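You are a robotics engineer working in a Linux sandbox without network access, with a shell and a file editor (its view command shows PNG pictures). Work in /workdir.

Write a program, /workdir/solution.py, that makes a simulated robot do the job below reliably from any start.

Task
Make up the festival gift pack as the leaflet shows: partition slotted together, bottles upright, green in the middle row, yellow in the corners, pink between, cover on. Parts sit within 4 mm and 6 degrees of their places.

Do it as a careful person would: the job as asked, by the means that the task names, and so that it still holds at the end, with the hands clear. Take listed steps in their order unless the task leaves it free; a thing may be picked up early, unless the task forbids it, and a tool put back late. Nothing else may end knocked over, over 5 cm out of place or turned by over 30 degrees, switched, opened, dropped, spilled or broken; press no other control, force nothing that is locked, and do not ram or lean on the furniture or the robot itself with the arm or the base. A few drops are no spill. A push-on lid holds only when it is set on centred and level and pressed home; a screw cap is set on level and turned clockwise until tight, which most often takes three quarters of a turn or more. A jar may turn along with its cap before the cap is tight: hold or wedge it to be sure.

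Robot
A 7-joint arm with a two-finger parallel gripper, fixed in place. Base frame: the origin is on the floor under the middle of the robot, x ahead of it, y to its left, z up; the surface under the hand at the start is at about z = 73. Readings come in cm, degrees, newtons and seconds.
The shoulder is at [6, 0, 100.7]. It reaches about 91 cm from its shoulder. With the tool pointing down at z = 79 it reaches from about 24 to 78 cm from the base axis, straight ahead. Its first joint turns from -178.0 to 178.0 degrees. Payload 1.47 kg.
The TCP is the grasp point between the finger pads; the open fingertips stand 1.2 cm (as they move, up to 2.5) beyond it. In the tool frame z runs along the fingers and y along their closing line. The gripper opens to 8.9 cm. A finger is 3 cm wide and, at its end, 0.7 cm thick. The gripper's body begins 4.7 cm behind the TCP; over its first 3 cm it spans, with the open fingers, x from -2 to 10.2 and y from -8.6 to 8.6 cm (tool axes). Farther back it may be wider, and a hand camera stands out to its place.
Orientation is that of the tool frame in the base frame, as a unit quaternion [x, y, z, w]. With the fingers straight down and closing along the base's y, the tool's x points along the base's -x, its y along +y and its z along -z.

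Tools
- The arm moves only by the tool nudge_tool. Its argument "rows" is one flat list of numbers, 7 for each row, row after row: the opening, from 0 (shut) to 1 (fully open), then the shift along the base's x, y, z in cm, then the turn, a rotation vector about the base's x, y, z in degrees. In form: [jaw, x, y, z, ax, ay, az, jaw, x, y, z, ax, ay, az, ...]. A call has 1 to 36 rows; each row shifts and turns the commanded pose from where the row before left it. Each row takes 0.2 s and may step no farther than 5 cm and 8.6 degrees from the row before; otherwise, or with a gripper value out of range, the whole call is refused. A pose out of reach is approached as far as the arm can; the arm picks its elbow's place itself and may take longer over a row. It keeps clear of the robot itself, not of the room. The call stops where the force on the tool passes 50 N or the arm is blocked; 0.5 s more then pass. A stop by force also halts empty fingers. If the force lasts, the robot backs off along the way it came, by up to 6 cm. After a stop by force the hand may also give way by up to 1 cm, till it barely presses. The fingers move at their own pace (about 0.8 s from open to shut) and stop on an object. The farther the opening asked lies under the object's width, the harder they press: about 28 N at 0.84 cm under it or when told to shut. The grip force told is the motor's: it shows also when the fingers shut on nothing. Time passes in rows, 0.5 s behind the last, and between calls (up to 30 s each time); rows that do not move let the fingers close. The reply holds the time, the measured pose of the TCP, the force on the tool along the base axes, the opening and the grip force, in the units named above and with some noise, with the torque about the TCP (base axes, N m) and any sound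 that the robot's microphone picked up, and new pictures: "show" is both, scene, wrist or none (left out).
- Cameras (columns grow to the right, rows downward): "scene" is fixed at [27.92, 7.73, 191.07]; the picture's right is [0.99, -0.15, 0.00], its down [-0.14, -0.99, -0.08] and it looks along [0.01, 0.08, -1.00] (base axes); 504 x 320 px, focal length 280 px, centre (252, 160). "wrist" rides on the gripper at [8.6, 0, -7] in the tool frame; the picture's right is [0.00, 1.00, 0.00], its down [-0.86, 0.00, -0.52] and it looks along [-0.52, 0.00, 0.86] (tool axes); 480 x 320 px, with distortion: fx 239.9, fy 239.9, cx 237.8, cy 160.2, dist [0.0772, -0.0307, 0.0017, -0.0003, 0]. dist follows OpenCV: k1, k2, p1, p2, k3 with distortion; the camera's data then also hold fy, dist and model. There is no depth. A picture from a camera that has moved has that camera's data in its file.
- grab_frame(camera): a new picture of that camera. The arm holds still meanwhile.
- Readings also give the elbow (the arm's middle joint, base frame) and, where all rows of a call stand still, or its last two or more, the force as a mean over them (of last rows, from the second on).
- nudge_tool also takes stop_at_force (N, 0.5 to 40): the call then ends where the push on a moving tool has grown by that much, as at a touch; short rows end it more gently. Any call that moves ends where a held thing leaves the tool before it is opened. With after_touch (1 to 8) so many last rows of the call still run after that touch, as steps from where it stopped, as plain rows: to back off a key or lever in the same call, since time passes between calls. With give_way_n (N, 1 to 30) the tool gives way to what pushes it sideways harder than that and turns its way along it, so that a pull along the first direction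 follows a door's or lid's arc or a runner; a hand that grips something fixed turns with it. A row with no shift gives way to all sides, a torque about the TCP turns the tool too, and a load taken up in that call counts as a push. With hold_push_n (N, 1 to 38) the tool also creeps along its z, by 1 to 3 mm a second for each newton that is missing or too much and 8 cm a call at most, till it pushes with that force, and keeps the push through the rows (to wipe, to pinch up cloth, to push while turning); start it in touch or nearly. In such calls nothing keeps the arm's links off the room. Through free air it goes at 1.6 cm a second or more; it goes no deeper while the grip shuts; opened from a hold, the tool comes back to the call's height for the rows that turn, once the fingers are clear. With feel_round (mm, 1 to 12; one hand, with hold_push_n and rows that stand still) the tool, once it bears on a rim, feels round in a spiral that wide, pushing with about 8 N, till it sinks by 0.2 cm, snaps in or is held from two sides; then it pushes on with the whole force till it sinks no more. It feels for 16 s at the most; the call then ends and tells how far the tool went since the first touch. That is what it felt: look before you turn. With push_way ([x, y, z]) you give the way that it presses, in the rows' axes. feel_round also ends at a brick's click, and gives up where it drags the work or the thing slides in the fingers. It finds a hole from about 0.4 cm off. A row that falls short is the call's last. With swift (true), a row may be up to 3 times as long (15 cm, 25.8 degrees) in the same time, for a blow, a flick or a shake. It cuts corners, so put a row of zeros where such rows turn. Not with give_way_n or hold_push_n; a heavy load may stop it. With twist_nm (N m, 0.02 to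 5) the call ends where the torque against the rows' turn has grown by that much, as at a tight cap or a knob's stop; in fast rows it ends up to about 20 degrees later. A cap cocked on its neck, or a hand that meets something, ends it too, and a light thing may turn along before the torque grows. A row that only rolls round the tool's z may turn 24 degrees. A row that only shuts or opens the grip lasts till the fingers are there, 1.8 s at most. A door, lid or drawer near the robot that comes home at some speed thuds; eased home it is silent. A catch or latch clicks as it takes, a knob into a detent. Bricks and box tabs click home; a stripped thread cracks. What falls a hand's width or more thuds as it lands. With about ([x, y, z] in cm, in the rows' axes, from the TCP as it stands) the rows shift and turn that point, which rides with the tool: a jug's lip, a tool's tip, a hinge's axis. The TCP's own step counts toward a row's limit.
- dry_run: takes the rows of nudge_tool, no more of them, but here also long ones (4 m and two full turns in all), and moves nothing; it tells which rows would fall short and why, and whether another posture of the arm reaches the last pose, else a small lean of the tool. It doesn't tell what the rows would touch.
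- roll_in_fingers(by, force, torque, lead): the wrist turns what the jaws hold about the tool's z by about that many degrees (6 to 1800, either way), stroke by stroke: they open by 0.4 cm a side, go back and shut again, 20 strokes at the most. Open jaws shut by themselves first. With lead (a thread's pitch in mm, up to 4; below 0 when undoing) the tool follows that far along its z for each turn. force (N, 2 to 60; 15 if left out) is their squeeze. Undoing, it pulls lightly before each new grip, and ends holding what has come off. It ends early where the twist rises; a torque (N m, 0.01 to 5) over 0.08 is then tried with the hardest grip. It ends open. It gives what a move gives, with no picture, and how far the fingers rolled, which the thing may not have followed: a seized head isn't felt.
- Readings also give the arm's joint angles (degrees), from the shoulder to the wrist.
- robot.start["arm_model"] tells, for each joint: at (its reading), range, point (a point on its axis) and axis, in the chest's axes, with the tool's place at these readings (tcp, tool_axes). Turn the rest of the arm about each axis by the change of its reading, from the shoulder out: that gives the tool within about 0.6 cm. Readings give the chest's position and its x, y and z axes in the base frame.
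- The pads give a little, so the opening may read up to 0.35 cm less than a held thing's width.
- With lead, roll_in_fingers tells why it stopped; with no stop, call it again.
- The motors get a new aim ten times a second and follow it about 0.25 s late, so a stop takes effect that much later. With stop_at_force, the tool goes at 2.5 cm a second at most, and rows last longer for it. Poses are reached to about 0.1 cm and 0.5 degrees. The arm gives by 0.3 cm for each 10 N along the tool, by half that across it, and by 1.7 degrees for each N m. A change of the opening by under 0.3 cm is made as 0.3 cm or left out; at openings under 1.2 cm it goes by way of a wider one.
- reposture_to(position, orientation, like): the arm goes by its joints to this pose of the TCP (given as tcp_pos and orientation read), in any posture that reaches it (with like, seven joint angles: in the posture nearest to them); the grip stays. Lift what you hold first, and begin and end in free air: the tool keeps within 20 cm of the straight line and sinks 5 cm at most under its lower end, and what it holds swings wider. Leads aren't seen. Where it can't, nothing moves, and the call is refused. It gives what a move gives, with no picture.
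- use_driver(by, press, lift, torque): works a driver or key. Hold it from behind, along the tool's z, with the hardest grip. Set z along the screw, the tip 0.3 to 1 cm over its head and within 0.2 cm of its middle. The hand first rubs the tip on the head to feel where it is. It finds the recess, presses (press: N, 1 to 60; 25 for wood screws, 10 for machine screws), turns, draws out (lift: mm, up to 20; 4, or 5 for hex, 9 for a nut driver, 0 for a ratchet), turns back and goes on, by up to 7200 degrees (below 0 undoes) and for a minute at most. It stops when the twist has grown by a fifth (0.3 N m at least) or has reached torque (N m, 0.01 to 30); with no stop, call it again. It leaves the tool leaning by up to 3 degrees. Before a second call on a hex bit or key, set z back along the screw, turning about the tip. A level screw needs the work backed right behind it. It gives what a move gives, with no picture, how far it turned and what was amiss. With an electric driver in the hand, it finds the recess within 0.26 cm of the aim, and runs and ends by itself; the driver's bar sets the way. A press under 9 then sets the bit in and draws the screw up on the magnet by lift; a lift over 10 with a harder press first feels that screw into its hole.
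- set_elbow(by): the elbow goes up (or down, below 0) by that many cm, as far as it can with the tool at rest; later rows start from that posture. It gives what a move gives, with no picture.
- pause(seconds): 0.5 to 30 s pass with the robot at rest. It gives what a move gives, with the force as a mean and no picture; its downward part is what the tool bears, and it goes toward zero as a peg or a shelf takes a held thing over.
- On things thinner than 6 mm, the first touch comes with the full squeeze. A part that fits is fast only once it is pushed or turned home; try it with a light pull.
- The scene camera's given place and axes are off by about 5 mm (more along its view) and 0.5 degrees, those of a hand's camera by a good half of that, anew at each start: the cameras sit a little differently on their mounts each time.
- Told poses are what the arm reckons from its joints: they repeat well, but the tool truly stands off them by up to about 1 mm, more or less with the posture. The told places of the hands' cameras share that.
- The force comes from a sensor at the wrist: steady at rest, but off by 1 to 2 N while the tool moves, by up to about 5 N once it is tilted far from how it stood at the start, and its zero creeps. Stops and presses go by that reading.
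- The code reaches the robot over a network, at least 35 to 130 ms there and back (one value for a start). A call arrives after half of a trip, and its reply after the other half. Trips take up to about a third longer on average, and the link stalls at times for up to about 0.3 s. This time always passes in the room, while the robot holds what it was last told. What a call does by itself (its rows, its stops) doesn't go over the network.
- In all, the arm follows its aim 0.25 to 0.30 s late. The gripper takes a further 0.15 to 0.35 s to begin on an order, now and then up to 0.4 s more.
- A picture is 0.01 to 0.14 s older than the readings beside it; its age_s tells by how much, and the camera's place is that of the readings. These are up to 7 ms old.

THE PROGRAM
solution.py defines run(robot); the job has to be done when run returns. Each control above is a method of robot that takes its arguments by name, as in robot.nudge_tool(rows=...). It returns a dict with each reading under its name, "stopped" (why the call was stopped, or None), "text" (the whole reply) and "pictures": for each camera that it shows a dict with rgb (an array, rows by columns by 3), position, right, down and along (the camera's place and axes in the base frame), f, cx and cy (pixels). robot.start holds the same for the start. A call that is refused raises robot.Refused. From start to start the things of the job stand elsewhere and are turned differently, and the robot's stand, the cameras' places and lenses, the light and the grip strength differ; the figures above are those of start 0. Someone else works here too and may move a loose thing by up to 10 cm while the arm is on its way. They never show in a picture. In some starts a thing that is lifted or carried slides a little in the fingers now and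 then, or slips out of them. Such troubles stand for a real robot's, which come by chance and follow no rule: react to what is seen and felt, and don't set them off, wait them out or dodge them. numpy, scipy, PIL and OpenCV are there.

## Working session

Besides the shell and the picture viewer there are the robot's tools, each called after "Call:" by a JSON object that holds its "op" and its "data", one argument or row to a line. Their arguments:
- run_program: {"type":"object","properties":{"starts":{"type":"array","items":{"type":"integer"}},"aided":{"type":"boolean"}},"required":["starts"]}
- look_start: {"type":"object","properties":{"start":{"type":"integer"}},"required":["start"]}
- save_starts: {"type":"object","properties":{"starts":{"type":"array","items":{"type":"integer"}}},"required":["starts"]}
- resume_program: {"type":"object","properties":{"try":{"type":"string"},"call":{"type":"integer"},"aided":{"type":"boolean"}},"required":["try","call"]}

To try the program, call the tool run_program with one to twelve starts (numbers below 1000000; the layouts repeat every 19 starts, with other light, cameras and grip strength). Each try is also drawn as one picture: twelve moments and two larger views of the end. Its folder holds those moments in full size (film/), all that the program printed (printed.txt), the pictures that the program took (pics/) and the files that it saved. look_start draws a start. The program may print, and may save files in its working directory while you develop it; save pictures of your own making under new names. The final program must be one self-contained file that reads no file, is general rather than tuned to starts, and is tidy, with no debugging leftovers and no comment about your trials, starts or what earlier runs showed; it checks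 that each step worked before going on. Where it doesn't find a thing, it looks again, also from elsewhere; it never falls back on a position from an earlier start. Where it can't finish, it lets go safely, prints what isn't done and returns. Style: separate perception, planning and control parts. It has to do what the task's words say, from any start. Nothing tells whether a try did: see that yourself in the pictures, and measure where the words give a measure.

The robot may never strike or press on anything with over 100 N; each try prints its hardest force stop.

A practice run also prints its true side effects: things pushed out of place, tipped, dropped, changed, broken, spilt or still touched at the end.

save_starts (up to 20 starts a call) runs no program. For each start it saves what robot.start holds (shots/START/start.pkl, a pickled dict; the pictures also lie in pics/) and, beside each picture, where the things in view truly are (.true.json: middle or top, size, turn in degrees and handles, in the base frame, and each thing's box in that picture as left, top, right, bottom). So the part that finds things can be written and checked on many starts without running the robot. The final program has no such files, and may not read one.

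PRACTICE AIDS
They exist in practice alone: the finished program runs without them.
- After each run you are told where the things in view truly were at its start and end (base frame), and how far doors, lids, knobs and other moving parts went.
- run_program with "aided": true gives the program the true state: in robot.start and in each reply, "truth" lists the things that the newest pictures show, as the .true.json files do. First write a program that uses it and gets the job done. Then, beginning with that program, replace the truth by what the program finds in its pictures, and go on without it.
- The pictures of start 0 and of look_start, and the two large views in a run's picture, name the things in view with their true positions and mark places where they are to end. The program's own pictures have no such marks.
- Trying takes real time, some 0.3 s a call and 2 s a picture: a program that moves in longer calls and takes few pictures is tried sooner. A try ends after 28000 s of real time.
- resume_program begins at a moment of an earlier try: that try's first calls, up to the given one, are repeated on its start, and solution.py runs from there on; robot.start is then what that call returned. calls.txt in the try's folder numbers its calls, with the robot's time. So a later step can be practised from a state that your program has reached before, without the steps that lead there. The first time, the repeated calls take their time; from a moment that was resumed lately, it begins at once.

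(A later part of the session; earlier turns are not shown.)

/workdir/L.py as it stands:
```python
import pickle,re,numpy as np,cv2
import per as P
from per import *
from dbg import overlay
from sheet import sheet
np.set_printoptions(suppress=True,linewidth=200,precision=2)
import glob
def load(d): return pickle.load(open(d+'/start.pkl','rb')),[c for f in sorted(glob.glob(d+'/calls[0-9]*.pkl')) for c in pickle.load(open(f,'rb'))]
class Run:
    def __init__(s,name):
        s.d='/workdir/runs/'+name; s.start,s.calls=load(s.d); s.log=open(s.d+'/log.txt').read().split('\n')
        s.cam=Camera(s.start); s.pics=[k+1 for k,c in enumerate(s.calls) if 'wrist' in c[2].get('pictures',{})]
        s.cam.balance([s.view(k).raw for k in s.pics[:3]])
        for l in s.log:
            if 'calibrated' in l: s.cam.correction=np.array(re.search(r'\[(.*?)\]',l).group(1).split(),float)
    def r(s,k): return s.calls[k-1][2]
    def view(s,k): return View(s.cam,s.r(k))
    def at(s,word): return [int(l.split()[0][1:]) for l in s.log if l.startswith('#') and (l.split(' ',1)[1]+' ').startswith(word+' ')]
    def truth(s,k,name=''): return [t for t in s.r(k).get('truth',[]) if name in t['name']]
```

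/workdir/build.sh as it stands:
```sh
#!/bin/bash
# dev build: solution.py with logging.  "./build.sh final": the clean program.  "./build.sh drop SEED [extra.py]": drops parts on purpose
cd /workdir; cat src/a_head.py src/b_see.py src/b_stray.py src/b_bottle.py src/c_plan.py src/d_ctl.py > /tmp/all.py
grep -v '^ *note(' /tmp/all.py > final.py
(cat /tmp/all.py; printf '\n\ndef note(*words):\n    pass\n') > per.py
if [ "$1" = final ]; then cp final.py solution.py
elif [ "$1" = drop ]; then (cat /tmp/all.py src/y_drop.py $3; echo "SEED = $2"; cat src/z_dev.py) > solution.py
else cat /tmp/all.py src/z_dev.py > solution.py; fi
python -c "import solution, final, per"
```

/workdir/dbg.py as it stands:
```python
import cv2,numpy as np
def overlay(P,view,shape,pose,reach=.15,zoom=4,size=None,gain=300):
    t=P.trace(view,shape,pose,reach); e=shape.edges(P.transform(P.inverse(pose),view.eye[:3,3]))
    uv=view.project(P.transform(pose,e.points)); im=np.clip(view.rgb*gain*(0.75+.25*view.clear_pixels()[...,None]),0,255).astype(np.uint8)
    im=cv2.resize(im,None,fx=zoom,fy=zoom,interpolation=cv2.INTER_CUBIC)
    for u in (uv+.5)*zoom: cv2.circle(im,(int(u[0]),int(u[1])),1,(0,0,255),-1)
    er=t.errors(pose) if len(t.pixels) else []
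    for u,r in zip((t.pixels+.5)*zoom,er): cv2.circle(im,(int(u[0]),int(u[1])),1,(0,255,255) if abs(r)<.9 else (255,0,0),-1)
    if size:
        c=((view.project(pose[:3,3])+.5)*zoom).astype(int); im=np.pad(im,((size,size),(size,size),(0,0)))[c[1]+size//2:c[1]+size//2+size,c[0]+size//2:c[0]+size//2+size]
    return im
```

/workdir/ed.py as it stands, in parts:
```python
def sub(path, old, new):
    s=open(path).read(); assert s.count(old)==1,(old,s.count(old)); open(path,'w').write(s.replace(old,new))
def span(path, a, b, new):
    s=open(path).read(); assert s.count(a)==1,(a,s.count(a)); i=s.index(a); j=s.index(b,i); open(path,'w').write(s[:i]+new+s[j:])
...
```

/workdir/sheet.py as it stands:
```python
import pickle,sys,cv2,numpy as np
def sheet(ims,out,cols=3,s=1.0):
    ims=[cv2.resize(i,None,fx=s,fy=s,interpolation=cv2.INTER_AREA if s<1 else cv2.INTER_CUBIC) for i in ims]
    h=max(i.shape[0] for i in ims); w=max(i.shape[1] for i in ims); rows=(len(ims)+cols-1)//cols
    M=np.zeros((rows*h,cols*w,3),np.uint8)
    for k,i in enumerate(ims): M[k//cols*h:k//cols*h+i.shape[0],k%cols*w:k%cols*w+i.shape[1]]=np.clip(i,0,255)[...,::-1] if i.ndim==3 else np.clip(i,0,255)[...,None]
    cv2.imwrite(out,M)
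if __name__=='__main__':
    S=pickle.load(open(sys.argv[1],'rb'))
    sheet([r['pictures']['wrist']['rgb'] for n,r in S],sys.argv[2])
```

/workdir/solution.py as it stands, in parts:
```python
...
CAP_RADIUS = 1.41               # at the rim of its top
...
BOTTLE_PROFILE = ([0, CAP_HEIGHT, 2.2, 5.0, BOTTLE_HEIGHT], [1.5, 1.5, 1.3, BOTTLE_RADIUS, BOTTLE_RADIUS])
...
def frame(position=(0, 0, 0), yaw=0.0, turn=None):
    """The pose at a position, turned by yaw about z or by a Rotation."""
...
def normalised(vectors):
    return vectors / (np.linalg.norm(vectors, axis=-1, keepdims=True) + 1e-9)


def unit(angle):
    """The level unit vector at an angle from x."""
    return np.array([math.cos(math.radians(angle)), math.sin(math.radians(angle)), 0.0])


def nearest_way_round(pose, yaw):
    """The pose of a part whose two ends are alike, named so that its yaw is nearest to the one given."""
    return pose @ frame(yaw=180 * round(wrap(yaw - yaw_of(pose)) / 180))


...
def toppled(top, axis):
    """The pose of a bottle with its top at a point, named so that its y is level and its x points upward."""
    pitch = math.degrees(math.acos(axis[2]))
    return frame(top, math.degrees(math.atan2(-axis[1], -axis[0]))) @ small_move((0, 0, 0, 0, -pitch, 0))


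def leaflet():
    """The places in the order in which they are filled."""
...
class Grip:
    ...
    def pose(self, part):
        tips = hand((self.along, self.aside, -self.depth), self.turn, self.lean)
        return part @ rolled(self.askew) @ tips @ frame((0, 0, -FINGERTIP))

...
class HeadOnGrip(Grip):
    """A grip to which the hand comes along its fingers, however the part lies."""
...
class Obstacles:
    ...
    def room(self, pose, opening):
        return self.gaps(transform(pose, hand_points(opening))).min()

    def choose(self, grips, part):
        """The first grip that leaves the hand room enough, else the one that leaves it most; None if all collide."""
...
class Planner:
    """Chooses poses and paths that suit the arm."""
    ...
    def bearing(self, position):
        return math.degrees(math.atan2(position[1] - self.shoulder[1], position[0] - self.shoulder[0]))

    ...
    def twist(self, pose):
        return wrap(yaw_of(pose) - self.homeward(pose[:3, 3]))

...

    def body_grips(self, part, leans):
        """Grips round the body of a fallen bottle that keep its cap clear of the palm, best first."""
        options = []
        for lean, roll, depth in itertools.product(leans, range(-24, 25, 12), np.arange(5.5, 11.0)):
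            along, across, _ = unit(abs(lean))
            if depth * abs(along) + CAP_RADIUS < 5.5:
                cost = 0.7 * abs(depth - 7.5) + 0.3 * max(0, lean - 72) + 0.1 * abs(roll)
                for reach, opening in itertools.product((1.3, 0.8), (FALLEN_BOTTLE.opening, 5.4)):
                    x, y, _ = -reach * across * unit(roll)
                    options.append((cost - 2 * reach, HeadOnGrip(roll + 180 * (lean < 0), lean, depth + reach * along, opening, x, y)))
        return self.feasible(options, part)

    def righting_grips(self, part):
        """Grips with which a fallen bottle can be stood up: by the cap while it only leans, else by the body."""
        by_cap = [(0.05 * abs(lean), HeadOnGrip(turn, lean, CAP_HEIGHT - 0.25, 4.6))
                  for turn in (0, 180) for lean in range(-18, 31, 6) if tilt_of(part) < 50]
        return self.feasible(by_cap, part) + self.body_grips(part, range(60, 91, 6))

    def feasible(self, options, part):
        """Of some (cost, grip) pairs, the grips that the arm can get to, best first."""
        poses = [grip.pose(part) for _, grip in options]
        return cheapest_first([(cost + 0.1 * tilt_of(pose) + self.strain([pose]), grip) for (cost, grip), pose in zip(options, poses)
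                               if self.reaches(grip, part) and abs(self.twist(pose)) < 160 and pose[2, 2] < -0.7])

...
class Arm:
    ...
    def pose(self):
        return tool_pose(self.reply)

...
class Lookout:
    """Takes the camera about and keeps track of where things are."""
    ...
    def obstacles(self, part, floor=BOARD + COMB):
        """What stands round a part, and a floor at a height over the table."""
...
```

```bash
cd /workdir && sed -n 430,850p src/d_ctl.py
```

```text
                    for pose, height in zip((self.cover, self.base), heights)]
        for view in self.visit([station for pair in zip(*stations) for station in pair], FULL_GAP):
            for height in heights:
                if found := find_cover(view, self.table + height):
                    note('cover', found)
                    self.cover = nearest_way_round(found.pose, self.planner.bearing(found.pose[:3, 3]) + 90)
                    return True
        return False

    # ---- the parts that were put in ------------------------------------------
    def views_of(self, seat, distance, aside, turn=90):
        """Two views of a pose in the pack, from either side."""
        centre = seat[:3, 3] - 4 * unit(self.planner.bearing(seat[:3, 3]))
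        stations = [self.planner.station(centre + side * aside * unit(yaw_of(seat) + turn), distance) for side in (1, -1)]
        return list(self.visit(stations, FULL_GAP))

    def inspect(self, place):
        """Looks at a place from two sides, and if need be from two more. Tells whether its part sits in it."""
        for distance, aside, turn in ((24, 5, 90), (28, 7, 45)):
            views = self.views_of(self.base @ place.pose, distance, aside, turn)
            if place.handling is not COVER and not self.update_base(views):
                self.seek_base()
            elif place in self.review_cells(views) if place.handling is BOTTLE else self.shows(views, place):
                return True
        self.packed.pop(place, None)
        return False

    def review_pack(self):
        """Looks over all of the cells once more."""
        views = self.views_of(raised(self.base, BOTTLE_HEIGHT - BASE_DEPTH), 27, 4)
        seen = self.review_cells(views) if self.update_base(views) else {}
        for cell in self.cells:
            if cell not in seen:
                self.inspect(cell)

    def review_cells(self, views):
        """Measures the bottles that the views show in cells of their colour, and returns those cells."""
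        caps = find_caps(views, self.base @ frame((0, 0, BOTTLE_HEIGHT - BASE_DEPTH)), np.add(LIP_HALF, 1))
        seen = {cell: inverse(self.base) @ found.pose for colour, found in caps for cell in self.cells
                if colour == cell.kind and separation(self.base @ cell.pose, found.pose)[0] < 0.8}
        note('cells', len(seen), len(self.packed), [(self.cells.index(c), (p - c.pose)[:3, 3]) for c, p in seen.items()])
        self.packed.update(seen)
        return seen

    def off_centre(self):
        """The cells whose bottles stand too far from their middles."""
        return [cell for cell, pose in self.packed.items() if apart(pose, cell.pose) > 0.25]

    def shows(self, views, place):
        """Whether the views show a strip or the cover in its place."""
        seat = self.base @ place.pose
        if place.handling is STRIP:
            found = fit(views, StripShape(place.kind), seat, (0, 0.3, 0.3, 0, 0, 1), (0.3, 0.15))
        else:
            found = fit(views, CoverShape, seat, (0.3, 0.3, 0.5, 2, 2, 2))
        length, turn = separation(seat, found.pose)
        note('inspect', place.kind, found.support, (inverse(seat) @ found.pose)[:3, 3], turn)
        return found.holds() and length < 0.4 and turn < 2.0


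# =============================================================================
# Control: the job
# =============================================================================
class Job:
    """Fills the leaflet's places one by one."""

    def __init__(self, robot):
        camera = Camera(robot.start)
        self.planner = Planner(robot.start, camera)
        self.arm = Arm(robot, camera, self.planner)
        self.places = leaflet()
        self.lookout = Lookout(self.arm, self.places)

    @property
    def to_do(self):
        return [place for place in self.places if place not in self.lookout.slotted and place not in self.lookout.packed]

    def run(self):
        lookout, cover = self.lookout, self.places[-1]
        lookout.survey()
        lookout.calibrate()
        lookout.locate_crate()
        lookout.seek_cover()
        for place in self.places[:STRIP_COUNT]:
            self.fill(place)
        for _ in range(3):
            for cell in lookout.cells:
                if cell in self.to_do:
                    with contextlib.suppress(NotYet):
                        self.fill(cell)
                    self.tidy()
            lookout.review_pack()
            self.tidy()
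            if self.to_do == [cover]:
                self.fill(cover)
                return
        raise GiveUp('not all of the bottles could be packed')

    def fill(self, place):
        pick = self.pick_strip if place.handling is STRIP else self.pick_bottle if place.handling is BOTTLE else self.pick_cover
        for failures in range(10):
            with self.attempt(place):
                if not (failures and place.handling is STRIP and self.pick_fallen_strip(place)):
                    pick(place)
                self.put(place)
            if self.lookout.inspect(place):
                if place.handling is STRIP:
                    self.lookout.slotted.append(place)
                return
        raise GiveUp(f'the {place.name} could not be put in its place')

    def tidy(self):
        """Centres the bottles that have shifted in their cells."""
        for _ in range(2):
            for cell in self.lookout.off_centre():
                with self.attempt(cell):
                    self.centre_bottle(cell)
                self.lookout.inspect(cell)

    @contextlib.contextmanager
    def attempt(self, place):
        try:
            yield
        except Mishap as mishap:
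            print(f'{place.name}: {mishap}')
            note('MISHAP', mishap)
            self.withdraw()

    # ---- picking -------------------------------------------------------------
    def pick_strip(self, place):
        lookout = self.lookout
        for part in lookout.standing_strips(place.kind):
            if grip := lookout.obstacles(part).choose(self.planner.rack_grips(part, place, lookout.base), part):
                break
        else:
            raise Mishap(f'no {place.name} stands free in the rack')
        view = self.arm.view_from(grip.hover(part, 5.6), grip.opening)
        found = fit([view], StripShape(place.kind), part, (0, 0.3, 0, 0, 0, 0), (0.3, 0.15))
        note('strip hover', grip.lean, grip.depth, grip.aside, grip.lead_in[0].depth, grip.lead_in[0].askew, found)
        if not found.holds(0.5):
            raise Mishap('the strip is no longer where it was')
        lookout.racked = lookout.neighbours(part)
        self.take(found.pose, grip, place)

    def pick_bottle(self, place):
        lookout, part = self.lookout, None
        if lookout.lacks(place.kind):
            lookout.count_bottles()
        if lookout.lacks(place.kind):
            part = self.recover_bottle(place.kind)
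        self.take(*self.approach_bottle(lookout.next_bottle(place.kind) if part is None else part, place), place)

    def approach_bottle(self, part, place):
        """Brings the open fingers over a bottle's cap. Returns its exact pose and the grip for it."""
        grip = self.planner.bottle_grip(part, place, self.lookout.base)
        stations = [shifted(grip.pose(part), 5 * unit(yaw_of(grip.pose(part))) + [0, 0, 11]), grip.hover(part, 3.55)]
        views = list(self.lookout.visit(stations, BOTTLE.opening))
        found = fit_cap(views, part)
        note('cap', grip.lean, found)
        if not found.holds() or place.kind not in [colour_at(view, found.pose) for view in views]:
            raise Mishap('the bottle is no longer where it was')
        return found.pose, grip

    def pick_cover(self, place):
        if not self.lookout.seek_cover():
            raise GiveUp('the cover could not be found again')
        part = self.lookout.cover
        grip = self.planner.cover_grip(part, place, self.lookout.base)
        view = self.arm.view_from(raised(grip.pose(part), 4.5), COVER.opening)
        found = fit([view], CoverShape, part, (0.3, 0.3, 0.3, 0, 0, 1))
        note('cover hover', grip.lean, found)
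        if not found.holds():
            raise Mishap('the cover is no longer where it was')
        self.take(found.pose, grip, place)

    def take(self, part, grip, place):
        """Grasps a part and lifts it to the carrying height."""
        way = self.planner.way_out(grip, part, place, self.lookout.base)
        self.grasp(part, grip, place.handling, way)
        self.arm.follow([pose for start, end, pace in zip(way, way[1:], (1.2, 2.0, 2.0)) for pose in straight(start, end, pace)])
        if self.arm.gap > 1.1 * place.handling.width + 0.2:
            raise Mishap('the part does not sit right in the fingers')

    def grasp(self, part, grip, handling, way):
        """Shuts the fingers on a part from just above it."""
        arm = self.arm
        if not all(arm.creep(pose) for pose in grip.way_in(part)):
            raise Mishap('the fingers met something on their way down')
        arm.follow([arm.aim], 0.0, rest=5)
        note('gripped', arm.gap, (inverse(arm.pose) @ part)[:3, 3])
        if arm.gap < handling.width / 2:
            arm.follow([arm.aim], grip.opening, rest=3)
            raise Mishap('the fingers did not get hold of the part')
        arm.load = Load(handling, grip.held(part, arm.pose), way)

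    # ---- placing -------------------------------------------------------------
    def put(self, place):
        """Sets the load into its place; where it jams, the base is measured anew and the aim varied."""
        arm, lookout = self.arm, self.lookout
        turn, _ = self.planner.way_round(place, lookout.base, arm.load.held)

        def seat(x=0.0, y=0.0):
            return lookout.base @ place.pose @ frame((x, y, 0), turn) @ inverse(arm.load.held)

        for offset in ((0, 0), (0, 0), (0.13, 0), (-0.13, 0), (0, 0.15), (0, -0.15)):
            stations = self.planner.stations_over_base(raised(seat(), place.drop), lookout.base)
            if not any(lookout.update_base([self.look_past_load(station)]) for station in stations):
                raise Mishap('the base is no longer where it was')
            over = raised(seat(*offset), place.drop)
            arm.swing(over, 2.0, rest=2)
            if arm.touches(raised(seat(*offset), place.handling.entry + 1.6), 5.0, 0.5):
                raise Mishap('something is in the way over the pack')
            if arm.lower_into(seat(*offset), place.handling.slide):
                note('home', True, (arm.pose - seat())[:3, 3])
                arm.let_go()
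                return
            note('AGAIN')
            arm.rise(over[2, 3])
        raise Mishap('the part does not go into its place')

    def centre_bottle(self, cell):
        part, grip = self.approach_bottle(self.lookout.base @ self.lookout.packed[cell], cell)
        self.set_over(part, grip, BOTTLE, (self.lookout.base @ cell.pose)[:3, 3])

    def set_over(self, part, grip, handling, position):
        """Lifts a part a little and sets it down again at a position close by."""
        arm, start = self.arm, grip.pose(part)
        self.grasp(part, grip, handling, [start] + [raised(start, 0.8)] * 3)
        seat = shifted(start, position - transform(arm.pose, arm.load.held[:3, 3]))
        note('CENTRE', (seat - start)[:3, 3])
        arm.follow(straight(arm.aim, raised(start, 0.8), 0.4) + straight(raised(start, 0.8), raised(seat, 0.8), 0.2))
        if not arm.lower_into(seat, handling.slide):
            raise Mishap('the part does not settle')
        arm.let_go()

    def look_past_load(self, station):
        """The view from a station. If the cover is held, the view also tells how it now sits in the fingers."""
        view, load = self.arm.view_from(station), self.arm.load
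        if load.handling is COVER:
            found = fit([view], CoverShape, view.tool @ load.held, (0.3, 0.3, 1, 1, 1, 3))
            note('in hand', found.support, (inverse(view.tool @ load.held) @ found.pose)[:3, 3], separation(view.tool @ load.held, found.pose)[1])
            if found.holds():
                load.held = inverse(view.tool) @ found.pose
        return view

    # ---- when something went wrong -------------------------------------------
    def pick_fallen_strip(self, place):
        """Takes up a strip of the place's kind that has fallen. Tells whether there was one."""
        lookout = self.lookout
        lookout.seek_cover()
        part = lookout.seek_fallen_strip(place.kind, sum(other.kind == place.kind for other in self.to_do))
        if part is None:
            return False
        grip = self.face_grip(part, place.kind)
        if grip is None and lies_flat(part) and self.pinch_edges(part, place.kind):
            part = self.lay_on_cover(part)
            grip = self.face_grip(part, place.kind)
        if grip is None:
            self.make_room(part, place.kind)
            raise Mishap('the fingers had no room round the fallen strip')
        note('raising', part, roll_of(part), 'lean', grip.lean, 'depth', grip.depth, 'askew', grip.askew, 'along', grip.along, grip.opening)
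        lookout.go_to(grip.hover(part, 10), grip.opening)
        self.take(part, grip, place)
        self.regrip(place, grip.turn)
        return True

    def face_grip(self, part, kind):
        return self.lookout.obstacles(part).choose(self.planner.face_grips(part, kind, self.lookout.cover), part)

    def pinch_edges(self, part, kind):
        """Takes up a lying strip by its edges. Tells whether it could."""
        arm, lookout, face = self.arm, self.lookout, face_of(part)
        grips = self.planner.edge_grips(face, kind, face_of(lookout.cover @ jutting_from_cover(part)))
        grip = lookout.obstacles(part, floor=-9).choose(grips, face)
        if grip is None:
            return False
        lookout.go_to(grip.hover(face, 10), grip.opening)
        if not arm.creep(grip.hover(face, 0.9)):
            return False
        bearing = {}
        if arm.touches(grip.hover(face, -1.2), 3.0, 0.15):      # the fingertips have to stay on the table as they close
            bearing = {'hold_push_n': 4.0}
            arm.follow([arm.aim], rest=8, **bearing)
        note('edge touch', bearing, grip.lean, grip.along, grip.askew, roll_of(face), (inverse(grip.pose(face)) @ arm.pose)[:3, 3], arm.force)
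        arm.follow([arm.aim], grip.opening - 1.8, rest=5, **bearing)
        note('edges', arm.gap, arm.force, (inverse(grip.pose(face)) @ arm.pose)[:3, 3])
        start = arm.aim
        if arm.gap < arm.opening + 0.3:
            arm.follow([raised(start, 1.0)], grip.opening, rest=3)
            return False
        clear = self.planner.within_reach(at_least(start, lookout.table + CARRY_HEIGHT + 4))
        arm.load = Load(FLAT_STRIP, grip.held(face, arm.pose), [start, clear, clear, clear])
        arm.follow(straight(start, raised(start, 1.5), 0.4))
        arm.opening = 0.0
        arm.rise(clear[2, 3])
        return True

    def lay_on_cover(self, part):
        """Lays the pinched strip where the fingers can get round it, and returns its new pose."""
        rest = jutting_from_cover(part)
        return self.set_on_cover([face_of(rest)]) @ inverse(face_of(rest)) @ rest

    def regrip(self, place, turn):
        """Stands the held strip on the cover, between the open fingers, and takes it anew by its middle."""
        part = self.set_on_cover([STANDING_ON_COVER, STANDING_ON_COVER @ frame(yaw=180)])
        self.take(part, self.planner.strip_grip(part, place, self.lookout.base, [turn]), place)

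    def set_on_cover(self, poses):
        """Sets the load down at the handiest of some poses on the cover, and returns where it now is."""
        return self.set_down(self.planner.spot_on_cover(self.lookout.cover, poses, self.arm.load.held))

    def set_down(self, part):
        arm = self.arm
        seat = part @ inverse(arm.load.held)
        arm.swing(self.planner.within_reach(raised(seat, 5)), 2.0, rest=2)
        if not arm.touches(raised(seat, 1.5), 4.0) and not arm.touches(raised(seat, -1.5), 4.0, 0.25):
            raise Mishap('there is nothing to set the part on')
        note('laid', (arm.pose - seat)[:3, 3], separation(arm.pose, seat)[1], arm.reply['joint angles'])
        arm.let_go()
        return part

    def make_room(self, part, kind):
        """Moves the cover away from a fallen strip, or slides the strip away from what it lies against."""
        lookout, cover = self.lookout, self.lookout.cover
        board = lookout.board()
        side = -np.sign(transform(inverse(board), lookout.base[:3, 3])[0])
        shift = side * 5.0 - transform(inverse(board), cover[:3, 3])[0]
        x, y, _ = np.abs(transform(inverse(cover), face_of(part)[:3, 3])) - [*COVER_HALF, 0]
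        if side * shift > 1.5 and 0 < max(x, y) < 9:
            note('SHIFT COVER', shift)
            grip = self.planner.cover_grip(cover, self.places[-1], lookout.base)
            lookout.go_to(grip.hover(cover, 4), grip.opening)
            self.set_over(cover, grip, COVER, transform(cover, (shift, 0, 0)))
        elif lies_flat(part):
            self.slide(part, kind)
        else:
            raise GiveUp('a strip has fallen where the fingers cannot get round it')

    def slide(self, part, kind):
        """Draws a lying strip along under the shut fingertips."""
        arm, lookout = self.arm, self.lookout
        face, obstacles = levelled(face_of(part)), lookout.obstacles(part, floor=-9)
        shift = self.planner.freeing_shift(face, kind, obstacles, lookout.board())
        grip = None if shift is None else obstacles.choose(self.planner.touching_grips(face, kind, shift), face)
        note('SLIDE', shift, grip)
        if grip is None:
            raise GiveUp('a strip has fallen where the fingers cannot get round it')
        lookout.go_to(grip.hover(face, 5), grip.opening)
        if arm.touches(grip.hover(face, -1.5), 3.0, 0.25):
            arm.follow([arm.aim] * 3 + straight(arm.aim, shifted(arm.aim, shift), 0.25), hold_push_n=4.0)

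    def recover_bottle(self, colour):
        """Gets a missing bottle to stand, and returns its pose; None if it isn't found or can't be got at yet."""
        arm, lookout, planner = self.arm, self.lookout, self.planner
        lookout.seek_cover()
        part = lookout.seek_stray_bottle(colour)
        if part is None or part[2, 2] > 0.99:
            return None if part is None else frame(part[:3, 3])
        obstacles = lookout.obstacles(part, floor=0.0)
        if grip := obstacles.choose(planner.righting_grips(part), part):
            self.lift_bottle(part, grip, (lookout.cover @ STANDING_ON_COVER)[:3, 3])
            part = self.set_on_cover([frame((0, COVER_HALF[1] - 3.2, BOTTLE_HEIGHT), yaw) for yaw in range(0, 360, 10)])
            arm.glide(arm.aim @ frame((0, 0, -5)), 1.0)
            arm.rise(part[2, 3] + 11)
            return part
        crate_is_free = all(apart(pose, frame(lookout.crate)) > 17 for _, pose in lookout.waiting)
        if crate_is_free and (grip := obstacles.choose(planner.body_grips(part, range(-120, 121, 6)), part)):
            self.lift_bottle(part, grip, lookout.crate)
            self.set_down(planner.spot_on_crate(lookout.point(lookout.crate, BOARD), arm.load.held))
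            raise Mishap('the fallen bottle had to be laid on the crate first')
        return None

    def lift_bottle(self, part, grip, goal):
        """Takes up a fallen bottle and carries it, leaning as it was, till it is over a position."""
        arm, start = self.arm, grip.pose(part)
        note('righting', part, grip, tilt_of(start), self.planner.twist(start))
        height = self.lookout.table + CARRY_HEIGHT + BOTTLE_HEIGHT + 2 - grip.depth
        clear = self.planner.within_reach(at_least(raised(start, 6), height))
        handling = FALLEN_BOTTLE if grip.depth > CAP_HEIGHT else replace(BOTTLE, opening=grip.opening)
        self.lookout.go_to(grip.hover(part, 10), grip.opening)
        self.grasp(part, grip, handling, [start, raised(start, 6), clear, clear])
        arm.rise(clear[2, 3])
        over = frame((*goal[:2], clear[2, 3]), self.planner.homeward(goal) - yaw_of(start)) @ frame(turn=rotation_of(start))
        arm.swing(self.planner.within_reach(over), 2.0)

    def withdraw(self):
        """Puts back what the hand holds, if anything, and takes the hand up into free air."""
        arm = self.arm
        try:
            if arm.load:
                start, lifted, clear, inner = arm.load.way
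                arm.rise(inner[2, 3])
                arm.swing(inner, 2.0)
                arm.follow(straight(inner, clear, 2.0) + straight(clear, lifted, 2.0))
                arm.touches(raised(start, -0.3), 4.0)
        except Mishap as mishap:
            print(f'While putting a part back: {mishap}')
            if arm.load:
                arm.touches(raised(arm.aim, self.lookout.table + 3 - arm.aim[2, 3]), 4.0)
        if arm.load:
            arm.let_go()
        for _ in range(3):
            with contextlib.suppress(Mishap):
                arm.rise(self.lookout.table + TRAVEL_HEIGHT)


def run(robot):
    job = Job(robot)
    try:
        job.run()
    except (GiveUp, Mishap, robot.Refused) as trouble:
        print(f'Stopped: {trouble}.')
        print('Not put in place:', ', '.join(place.name for place in job.to_do))
        with contextlib.suppress(Mishap, robot.Refused):
            job.withdraw()
    else:
        print('The gift pack is made up.')
```

```bash
cd /workdir && cat src/b_bottle.py src/x_bot.py src/y_drop.py src/z_dev.py; ls runs | tail -12
```

```text
# =============================================================================
# Perception: finding a bottle that has fallen, whichever way it lies
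# =============================================================================
class BottleMap(Patches):
    """Where a view shows a bottle's colour, but for wide patches and the bottles that are known to stand."""

    def __init__(self, view, colour, standing):
        def stuff(image):
            mask = colour_masks(image)[COLOURS.index(colour)].astype(np.uint8)
            mask = cv2.morphologyEx(mask, cv2.MORPH_CLOSE, np.ones((5, 5), np.uint8))
            for pose, depth in itertools.product(standing, np.arange(0, BOTTLE_HEIGHT, 0.5)):
                ring = [(np.interp(depth, *BOTTLE_PROFILE) + 0.2) * unit(angle) - [0, 0, depth] for angle in range(0, 360, 30)]
                cv2.fillConvexPoly(mask, view.project(transform(pose, ring)).round().astype(np.int32), 0)
            return cv2.GaussianBlur(top_hat(mask, 55).astype(np.float32), (0, 0), 1.0)

        super().__init__(view, stuff)

    def borders(self, points, outward):
        """How clearly the colour ends at some points."""
        (_, inside, _), (_, outside, seen) = self.at(points - outward), self.at(points + outward)
        return inside * (seen - outside)


def bottle_scores(maps, poses, margin):
    """How well the views bear out each pose: the colour ends within a margin of the outline, and at the label."""
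    depths = np.array([0.4, 1.3, 2.9, 4.0, LABEL[0] - 0.8, LABEL[1] + 0.7, BOTTLE_HEIGHT - 0.5, 0, BOTTLE_HEIGHT, np.mean(LABEL)])
    radii = np.interp(depths, *BOTTLE_PROFILE)[:, None]
    axes = poses[:, None, :3, 2]
    centres = poses[:, None, :3, 3] - depths[:, None] * axes
    scores = []
    for seen in maps:
        sight = normalised(centres - seen.eye)
        across = normalised(np.cross(axes, sight))
        toward = np.cross(axes, across)
        along = np.cross(sight, across)
        sides = np.mean([seen.borders(centres + side * radii * across, side * margin * across) for side in (1, -1)], 0)
        rim = radii * toward * np.sign((toward * along).sum(-1, keepdims=True))
        ends = [seen.borders((centres + side * rim)[:, [k]], side * margin * along[:, [k]])[:, 0] for k, side in ((7, 1), (8, -1))]
        _, coloured, in_sight = seen.at((centres + radii * toward)[:, 9:])
        groups = [sides[:, :2].mean(1), sides[:, 2:5].mean(1), sides[:, 5:7].mean(1), *ends, (in_sight - 0.7 * coloured)[:, 0]]
        scores.append(np.sqrt(np.maximum(groups, 0)).mean(0) ** 2)
    return np.sort(scores, 0)[-round(0.6 * len(maps)):].mean(0)


def polish_bottle(maps, pose):
    """The best pose of a bottle near a guess, as (score, pose)."""
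    scores = functools.partial(bottle_scores, maps)
    pose = polish(scores, pose, BOTTLE_HEIGHT / 2, (0.6, 0.6, 0.8, 9, 9, 0), (0.6, 0.25))
    return scores(pose[None], 0.5)[0], pose


def find_fallen_bottle(maps, spot):
    """The likeliest pose of a bottle round a spot on the table, as (score, pose)."""
    grid = spot + np.stack(np.meshgrid(np.arange(-28, 28.0), np.arange(-28, 28.0), np.arange(2, 21.0)), -1).reshape(-1, 3)
    filled = np.sort([seen.at(grid[:, None] + 0.7 * np.vstack([np.eye(3), -np.eye(3)]))[1].mean(1) for seen in maps], 0)[1:].mean(0)
    leans = small_moves(np.array([(0, 0, 0, *tilt * unit(angle)) for tilt in range(0, 121, 12) for angle in range(0, 360, 12)]))
    found = []
    for _ in range(12):
        point = grid[filled.argmax()]
        filled[np.linalg.norm(grid - point, axis=1) < 2.5] = 0
        poses = np.vstack([frame(point) @ leans @ frame((0, 0, depth)) for depth in (1.0, 2.5, 4.0, 5.2, 11.3)])
        found.append(polish_bottle(maps, poses[bottle_scores(maps, poses, 0.8).argmax()]))
    return polish_bottle(maps, max(found, key=lambda entry: entry[0])[1])


    def run(s):
        rnd = s.arm.robot.rnd
        DROP.update(only=rnd.sample(range(2, 14), 3), rows=(7, 26))
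        super().run()
    def lift_bottle(s, part, grip, goal):
        mid = transform(part, (0, 0, -6.2))
        note('TRUTH', [(np.subtract(mid, t['centre']), t['yaw'], t['tilt']) for t in s.arm.reply['truth'] if 'bottle' in t['name'] and np.linalg.norm(np.subtract(mid, t['centre'])) < 3])
        super().lift_bottle(part, grip, goal)


# ---- development: drops parts on purpose, by opening the fingers ----
import random
DROP = dict(strip=1.0, bottle=0.6, cover=1.0, early=0.4, only=None, rows=(7, 30))
class _Dropper:
    def __init__(s, robot):
        s._r = robot; s.start = robot.start; s.Refused = robot.Refused; s.left = None; s.job = None; s.done = set()
        s.rnd = random.Random(int(abs(sum(robot.start['tcp_pos'])) * 100) + SEED); s.load = None
    def __getattr__(s, name): return getattr(s._r, name)
    def nudge_tool(s, rows, **k):
        load = s.job.arm.load
        if load is not s.load:
            s.load = load; s.left = None
            key = len(s.job.to_do)
            if load and key not in s.done:
                s.done.add(key)
                kind = 'strip' if load.handling is STRIP else 'bottle' if load.handling is BOTTLE else 'cover'
                if s.rnd.random() < DROP[kind] if DROP['only'] is None else key in DROP['only']:
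                    s.left = s.rnd.choice([3, 4, 4, 5, 6]) if s.rnd.random() < DROP['early'] * (kind == 'strip') else s.rnd.randrange(*DROP['rows'])
        R = np.array(rows).reshape(-1, 7)
        if s.left is None or not load: return s._r.nudge_tool(rows=rows, **k)
        if s.left >= len(R):
            s.left -= len(R); return s._r.nudge_tool(rows=rows, **k)
        R = R[:s.left + 3].copy(); R[s.left:, 0] = (load.handling.width + 0.45) / FULL_GAP
        R = np.vstack([R, [R[-1, 0], 0, 0, 0, 0, 0, 0]]); n = s.left; s.left = None
        s._r.nudge_tool(rows=R.ravel().tolist())
        r = dict(s._r.nudge_tool(rows=[0.0] * 7)); r['stopped'] = 'dropped on purpose'
        note('DROPPED', n, r['tcp_pos'])
        return r
_Job = Job
class Job(_Job):
    def __init__(s, robot):
        d = _Dropper(robot); super().__init__(d); d.job = s


# ---- development wrapper ----
import pickle, traceback
np.set_printoptions(suppress=True, linewidth=220, precision=2)
_LOG = []; _CALLS = []
def _fmt(w):
    if isinstance(w, Fit):
        return f"[{w.pose[:3,3]} yaw {yaw_of(w.pose):.1f} tilt {tilt_of(w.pose):.1f} sup {w.support:.2f} n {w.matches} sd {np.round(w.doubt,3)}]"
    if isinstance(w, np.ndarray) and w.shape == (4, 4):
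        return f"<{w[:3,3]} yaw {yaw_of(w):.1f} tilt {tilt_of(w):.1f}>"
    if isinstance(w, (float, np.floating)): return f"{w:.2f}"
    if isinstance(w, (list, tuple)): return '(' + ' '.join(_fmt(x) for x in w) + ')'
    return str(w)
def note(*words):
    _LOG.append(f"#{len(_CALLS)} " + ' '.join(_fmt(w) for w in words))
class _Spy:
    def __init__(s, robot): s._r = robot; s.start = robot.start; s.Refused = robot.Refused
    def __getattr__(s, name):
        f = getattr(s._r, name)
        def g(**k):
            try: r = f(**k)
            except s.Refused as e:
                _LOG.append(f"   REFUSED {name} {e}"); raise
            _CALLS.append((name, k, r))
            extra = [l for l in r['text'].split('\n') if l.split(':')[0] not in ('time_s','tcp_pos','orientation','wrist_force','torque','finger_gap','gripper_force','joint angles','elbow','chest position','chest axes','mean force',"joints allow a turn about the tool's z of")]
            extra=[e for e in extra if 'changed by as much' not in e and 'stops so far' not in e]
            if extra or r['stopped'] and 'changed by as much' not in r['stopped']: _LOG.append(f"   #{len(_CALLS)} t={r['time_s']} {r['tcp_pos']} gap {r['finger_gap']} stop={(r['stopped'] or '')[:60]} {[e[:150] for e in extra if not e.startswith('stopped in row')]}")
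            return r
        return g
_run = run
def run(robot):
    try: _run(_Spy(robot))
    except Exception: 
        _LOG.append(traceback.format_exc()); print(traceback.format_exc()[-600:])
    open('log.txt', 'w').write('\n'.join(_LOG) + '\n')
    pickle.dump(robot.start, open('start.pkl', 'wb'))
    for k in range(0, len(_CALLS), 100): pickle.dump(_CALLS[k:k + 100], open(f'calls{k // 100:02d}.pkl', 'wb'))
041_start52
041_start53
041_start7
041_start8
042_start0
042_start1
042_start10
042_start14
042_start5
042_start53
042_start7
042_start9
```

```bash
cd /workdir && for s in 1 14 5 10; do echo "=== $s"; grep -E 'DROPPED|stray|TRUTH|righting|laid|MISHAP|REFUS|Error' runs/042_start$s/log.txt | sed -E 's/ +/ /g' | cut -c1-200 | head -24; cat runs/042_start$s/printed.txt | tail -4; done; ls runs/042_start5
```

```text
=== 1
#203 DROPPED 6 (50.70 28.15 101.36)
#203 MISHAP the part slipped out of the fingers
#225 stray pink 0.96 [40.09 42.58 75.6 ] <[44.24 47.18 75.95] yaw 46.0 tilt 86.8>
#231 stray2 pink 0.97 [40.01 42.64 75.42] <[44.13 47.26 75.74] yaw 45.8 tilt 87.1>
#263 stray pink 0.96 [40.08 42.6 75.6 ] <[44.18 47.25 75.93] yaw 44.3 tilt 86.9>
#269 stray2 pink 0.96 [40.06 42.64 75.51] <[44.16 47.28 75.9 ] yaw 43.5 tilt 86.4>
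#301 stray pink 0.97 [40.08 42.6 75.46] <[44.19 47.22 75.87] yaw 43.1 tilt 86.2>
#307 stray2 pink 0.95 [40.04 42.63 75.4 ] <[44.1 47.3 75.76] yaw 46.0 tilt 86.6>
#339 stray pink 0.96 [40.09 42.61 75.55] <[44.22 47.21 76.01] yaw 44.0 tilt 85.7>
#345 stray2 pink 0.97 [40.07 42.65 75.49] <[44.17 47.27 75.92] yaw 42.8 tilt 86.0>
#369 DROPPED 4 (53.47 34.48 101.29)
#369 MISHAP the part slipped out of the fingers
#391 stray yellow 0.99 [49.69 39.3 75.12] <[46.23 44.38 74.34] yaw -65.4 tilt 82.8>
#397 stray2 yellow 0.99 [49.7 39.29 75.14] <[46.22 44.36 74.39] yaw -60.9 tilt 83.1>
#397 TRUTH (([-0. -0.01 -0.26] 33.00 99))
#397 righting <[46.22 44.36 74.39] yaw -55.6 tilt 83.1> HeadOnGrip(turn=0, lean=72, depth=np.float64(9.901722092687432), opening=6.2, along=np.float64(-1.2363734711836996), aside=np.float64(-0.0), ask
#406 laid [ 0.01 0.07 -0.13] 0.06 (94.80 54.10 -11.20 101.40 -1.90 -46.90 10.30)
#433 DROPPED 8 (32.23 36.86 101.36)
#433 MISHAP the part slipped out of the fingers
#455 stray yellow 0.86 [42.76 26.65 75.91] <[47.34 22.47 76.07] yaw -41.0 tilt 88.5>
#461 stray2 yellow 0.96 [42.84 26.49 75.8 ] <[47.38 22.3 76.28] yaw -38.8 tilt 85.6>
#461 TRUTH (([ 0.14 -0.11 -0.2 ] 48.00 90))
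#461 righting <[47.38 22.3 76.28] yaw 137.3 tilt 85.6> HeadOnGrip(turn=0, lean=72, depth=np.float64(7.901722092687431), opening=6.2, along=np.float64(-1.2363734711836996), aside=np.float64(-0.0), aske
#470 laid [0.05 0.05 0.29] 0.23 (106.60 53.80 -28.70 102.60 -7.00 -45.60 27.30)
yellow bottle: the part slipped out of the fingers
pink bottle: the bottle is no longer where it was
Stopped: not all of the bottles could be packed.
Not put in place: pink bottle, cover
=== 14
#225 DROPPED 10 (43.38 36.28 101.45)
#225 MISHAP the part slipped out of the fingers
#247 stray pink 0.94 [50.87 38.48 75.27] <[54.17 43.72 75.61] yaw 55.2 tilt 86.9>
#253 stray2 pink 0.94 [50.88 38.52 75.3 ] <[54.17 43.76 75.63] yaw 55.4 tilt 86.9>
#285 stray pink 0.94 [50.86 38.49 75.33] <[54.18 43.72 75.65] yaw 55.2 tilt 87.1>
#291 stray2 pink 0.95 [50.87 38.52 75.32] <[54.17 43.76 75.6 ] yaw 52.4 tilt 87.4>
#314 DROPPED 11 (65.93 29.72 101.35)
#314 MISHAP the part slipped out of the fingers
#367 DROPPED 9 (49.77 14.26 101.44)
#367 MISHAP the part slipped out of the fingers
#389 stray yellow 0.76 [58.33 18.22 76.01] <[63.95 20.83 76.29] yaw 22.9 tilt 87.5>
#395 stray2 yellow 0.93 [58.42 18.19 75.96] <[64.1 20.68 76.05] yaw 23.4 tilt 89.2>
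#395 TRUTH (([ 0.02 0.09 -0.04] 114.00 90))
#395 righting <[64.1 20.68 76.05] yaw -156.3 tilt 89.2> HeadOnGrip(turn=0, lean=72, depth=np.float64(7.901722092687431), opening=6.2, along=np.float64(-1.2363734711836996), aside=np.float64(-0.0), ask
#404 laid [-0.07 -0.06 -0.07] 0.35 (107.80 52.60 -28.00 106.50 0.90 -46.20 22.60)
#448 stray pink 0.97 [50.91 38.48 75.26] <[54.15 43.75 75.61] yaw 53.7 tilt 86.7>
#454 stray2 pink 0.97 [50.92 38.48 75.29] <[54.16 43.77 75.6 ] yaw 54.5 tilt 87.1>
#479 stray pink 0.97 [50.9 38.46 75.22] <[54.15 43.73 75.52] yaw 54.6 tilt 87.3>
#485 stray2 pink 0.96 [50.9 38.48 75.25] <[54.15 43.75 75.5 ] yaw 52.8 tilt 87.7>
yellow bottle: the part slipped out of the fingers
yellow bottle: the part slipped out of the fingers
Stopped: not all of the bottles could be packed.
Not put in place: pink bottle, cover
=== 5
#198 DROPPED 11 (45.18 44.65 101.31)
#198 MISHAP the part slipped out of the fingers
#220 stray pink 0.96 [48.38 35.62 75.34] <[43.46 31.88 75.77] yaw 34.9 tilt 86.0>
#226 stray2 pink 0.96 [48.39 35.62 75.38] <[43.49 31.85 75.87] yaw 33.6 tilt 85.4>
#258 stray pink 0.97 [48.38 35.62 75.39] <[43.46 31.86 75.79] yaw 34.2 tilt 86.3>
#264 stray2 pink 0.97 [48.37 35.63 75.4 ] <[43.48 31.84 75.8 ] yaw 34.4 tilt 86.3>
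#296 stray pink 0.96 [48.36 35.6 75.34] <[43.46 31.83 75.77] yaw 34.1 tilt 86.1>
#302 stray2 pink 0.97 [48.35 35.61 75.39] <[43.45 31.84 75.82] yaw 34.1 tilt 86.0>
#309 DROPPED 7 (58.33 9.96 100.39)
#309 MISHAP the part slipped out of the fingers
#331 stray pink 0.96 [48.41 35.62 75.33] <[43.51 31.86 75.86] yaw 34.8 tilt 85.1>
#337 stray2 pink 0.97 [48.4 35.61 75.33] <[43.49 31.85 75.8 ] yaw 33.7 tilt 85.6>
#369 stray pink 0.96 [48.38 35.6 75.35] <[43.46 31.84 75.79] yaw 35.1 tilt 86.0>
#375 stray2 pink 0.97 [48.39 35.59 75.38] <[43.48 31.83 75.83] yaw 35.2 tilt 85.8>
#432 DROPPED 3 (54.54 26.22 101.45)
#432 MISHAP the part slipped out of the fingers
#454 stray yellow 0.97 [50.42 28.42 76.9 ] <[47.71 33.68 78.76] yaw -39.0 tilt 72.6>
#460 stray2 yellow 0.98 [50.43 28.45 76.98] <[47.67 33.71 78.77] yaw -40.0 tilt 73.2>
#460 TRUTH (([ 0.03 0.05 -0.32] 47.00 77))
#460 righting <[47.67 33.71 78.77] yaw -62.3 tilt 73.2> HeadOnGrip(turn=0, lean=72, depth=np.float64(7.901722092687431), opening=6.2, along=np.float64(-1.2363734711836996), aside=np.float64(-0.0), ask
#469 laid [-0.01 0.05 -0.12] 0.33 (99.80 44.20 -23.60 122.80 1.80 -55.60 16.30)
#513 stray pink 0.97 [48.37 35.73 75.4 ] <[43.5 31.9 75.74] yaw 35.5 tilt 86.9>
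#519 stray2 pink 0.98 [48.36 35.71 75.4 ] <[43.47 31.92 75.69] yaw 35.4 tilt 87.3>
#544 stray pink 0.97 [48.36 35.72 75.33] <[43.48 31.91 75.64] yaw 35.5 tilt 87.2>
pink bottle: the part slipped out of the fingers
yellow bottle: the part slipped out of the fingers
Stopped: not all of the bottles could be packed.
Not put in place: pink bottle, cover
=== 10
#33 MISHAP the part slipped out of the fingers
#205 DROPPED 7 (38.27 10.77 100.42)
#205 MISHAP the part slipped out of the fingers
#335 DROPPED 6 (48.70 31.46 101.50)
#335 MISHAP the part slipped out of the fingers
#357 stray yellow 0.91 [45.27 37.54 74.71] <[41.06 42.08 75.11] yaw -43.5 tilt 86.2>
#363 stray2 yellow 0.93 [45.26 37.39 75.07] <[41.08 41.96 75.4 ] yaw -43.1 tilt 86.9>
#395 stray yellow 0.90 [45.25 37.55 74.71] <[41.03 42.08 75.11] yaw -43.6 tilt 86.3>
#401 stray2 yellow 0.92 [45.25 37.4 75.07] <[41.07 41.97 75.37] yaw -45.1 tilt 87.2>
#429 stray yellow 0.89 [45.29 37.54 74.71] <[41.05 42.05 75.1 ] yaw -43.5 tilt 86.4>
#435 stray2 yellow 0.93 [45.25 37.43 75.09] <[41.08 42.01 75.37] yaw -45.5 tilt 87.4>
#463 stray yellow 0.90 [45.26 37.55 74.73] <[41.06 42.1 75.1 ] yaw -44.2 tilt 86.5>
#469 stray2 yellow 0.93 [45.25 37.41 75.04] <[41.07 41.98 75.39] yaw -44.7 tilt 86.8>
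green bottle: the part slipped out of the fingers
yellow bottle: the part slipped out of the fingers
Stopped: not all of the bottles could be packed.
Not put in place: yellow bottle, cover
calls.txt
calls00.pkl
calls01.pkl
calls02.pkl
calls03.pkl
calls04.pkl
calls05.pkl
film
film.png
log.txt
pics
printed.txt
solution.py
start.pkl
```

```bash
cd /workdir && cat > t80.py <<'E'
from L import *
ims=[]
for name,k in (('042_start1',339),('042_start14',479),('042_start5',513),('042_start10',463)):
    R=Run(name)
    k2=[p for p in R.pics if k<p<=k+6][0]
    im=R.view(k2).raw
    ims.append(cv2.resize(im,None,fx=1.4,fy=1.4))
    print(name,[(t['name'],t['centre'],t['yaw'],t.get('size')) for t in R.truth(k2) if 'base' in t['name'] or ('bottle' in t['name'] and t.get('tilt',0)>20)])
im=np.vstack([np.hstack(ims[:2]),np.hstack(ims[2:])])
cv2.imwrite('v/a.png',im[...,::-1])
E
python t80.py
```

```text
042_start1 [('gift pack base', [30.6, 48.5, 76.0], -130.0, [23.1, 17.8, 6.0]), ('rose sherbet bottle', [40.1, 42.5, 75.2], -38.0, [4.5, 4.5, 12.4])]
042_start14 [('gift pack base', [39.4, 47.6, 76.0], 153.0, [23.1, 17.8, 6.0]), ('rose sherbet bottle', [51.1, 38.4, 75.2], -29.0, [4.5, 4.5, 12.4])]
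042_start5 [('gift pack base', [43.1, 45.6, 76.0], -144.0, [23.1, 17.8, 6.0])]
042_start10 [('gift pack base', [32.2, 34.4, 76.0], -51.0, [23.1, 17.8, 6.0])]
```

View /workdir/v/a.png

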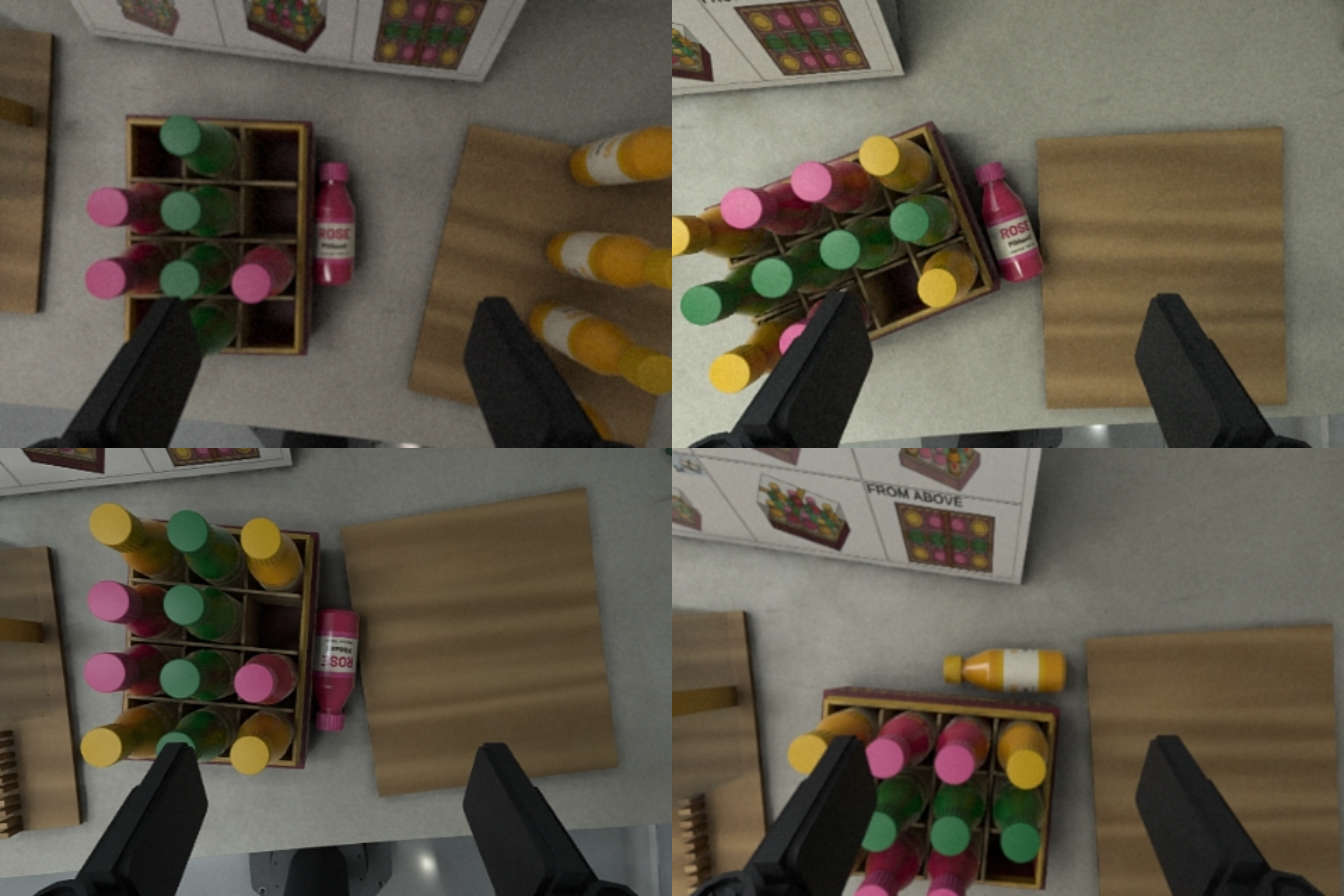

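```bash
cd /workdir && grep -n '^SEED' runs/042_start1/solution.py; cat ed.py; cat > e_tmp.py <<'E'
from ed import *
span(C,'    def body_grips(self, part, leans):','    def righting_grips','''    def side_grips(self, part, leans):
        """Grips round a fallen bottle's body, or else round its cap, that keep it clear of the palm, best first."""
        options = []
        for lean, roll, depth in itertools.product(leans, range(-36, 37, 12), (0.7, *np.arange(5.5, 11.0))):
            along, across, _ = unit(abs(lean))
            if depth * abs(along) + CAP_RADIUS < 5.5:
                cost = 0.7 * abs(depth - 7.5) + 0.3 * max(0, lean - 72) + 0.1 * abs(roll)
                for reach, play in itertools.product((1.3, 0.8), (1.7, 0.9)):
                    x, y, _ = -reach * across * unit(roll)
                    opening = 2 * np.interp(depth, *BOTTLE_PROFILE) + play
                    options.append((cost - 2 * reach, HeadOnGrip(roll + 180 * (lean < 0), lean, depth + reach * along, opening, x, y)))
        return self.feasible(options, part)

''')
sub(C,'self.body_grips(part, range(60, 91, 6))','self.side_grips(part, range(60, 91, 6))')
sub(D,'planner.body_grips(','planner.side_grips(')
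E
python e_tmp.py; ./build.sh; cat > t81.py <<'E'
from L import *
import time
class FakeArm: pass
for name,k in (('042_start1',345),('042_start14',485),('042_start5',519),('042_start10',469)):
    R=Run(name)
    pl=Planner(R.start,R.cam)
    arm=FakeArm(); arm.camera=R.cam; arm.planner=pl
    places=leaflet(); lo=Lookout(arm,places)
    tr={}
    allt=[]
    for kk in R.pics:
        if kk<=k:
            for t in R.truth(kk): tr[t['name']]=t
    b=tr['gift pack base']; lo.base=frame(np.add(b['centre'],[0,0,3]),b['yaw']); lo.table=lo.base[2,3]-6
    c=[t for n,t in tr.items() if 'cover' in n][0]; lo.cover=frame([*c['centre'][:2],lo.table+9.8],c['yaw'])
    lo.cover=nearest_way_round(lo.cover, pl.bearing(lo.cover[:3,3])+90)
    lo.rack=lo.cover@frame((0,15,-3))
    lo.slotted=places[:5]; lo.packed={c:c.pose for c in lo.cells}
    l=[l for l in R.log if l.startswith(f'#{k} stray2')][0]
    mid,top=[np.array(x.split(),float) for x in re.findall(r'\[(.*?)\]',l)[:2]]
    part=toppled(top,normalised(top-mid))
    ob=lo.obstacles(part,floor=0.0)
    t=time.time()
    for nm,gs in (('right',pl.righting_grips(part)),('any',pl.side_grips(part,range(-120,121,6)))):
        g=ob.choose(gs,part)
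        print(name,nm,len(gs),g and (g.turn,g.lean,round(g.depth,2),g.opening,round(ob.room(g.pose(part),g.opening),2),round(pl.twist(g.pose(part)))),round(time.time()-t,1))
E
python t81.py
```

```text
2337:SEED = 11
def sub(path, old, new):
    s=open(path).read(); assert s.count(old)==1,(old,s.count(old)); open(path,'w').write(s.replace(old,new))
def span(path, a, b, new):
    s=open(path).read(); assert s.count(a)==1,(a,s.count(a)); i=s.index(a); j=s.index(b,i); open(path,'w').write(s[:i]+new+s[j:])
A='src/a_head.py'; B='src/b_see.py'; C='src/c_plan.py'; D='src/d_ctl.py'
042_start1 right 930 None 2.9
042_start1 any 1766 None 6.7
042_start14 right 726 (24, 90, np.float64(0.7), np.float64(3.9), np.float64(0.27), 18) 1.4
042_start14 any 1776 (24, 90, np.float64(0.7), np.float64(3.9), np.float64(0.27), 18) 2.2
042_start5 right 0 None 0.9
042_start5 any 1696 None 2.0
042_start10 right 906 None 1.7
042_start10 any 3468 None 4.1
```

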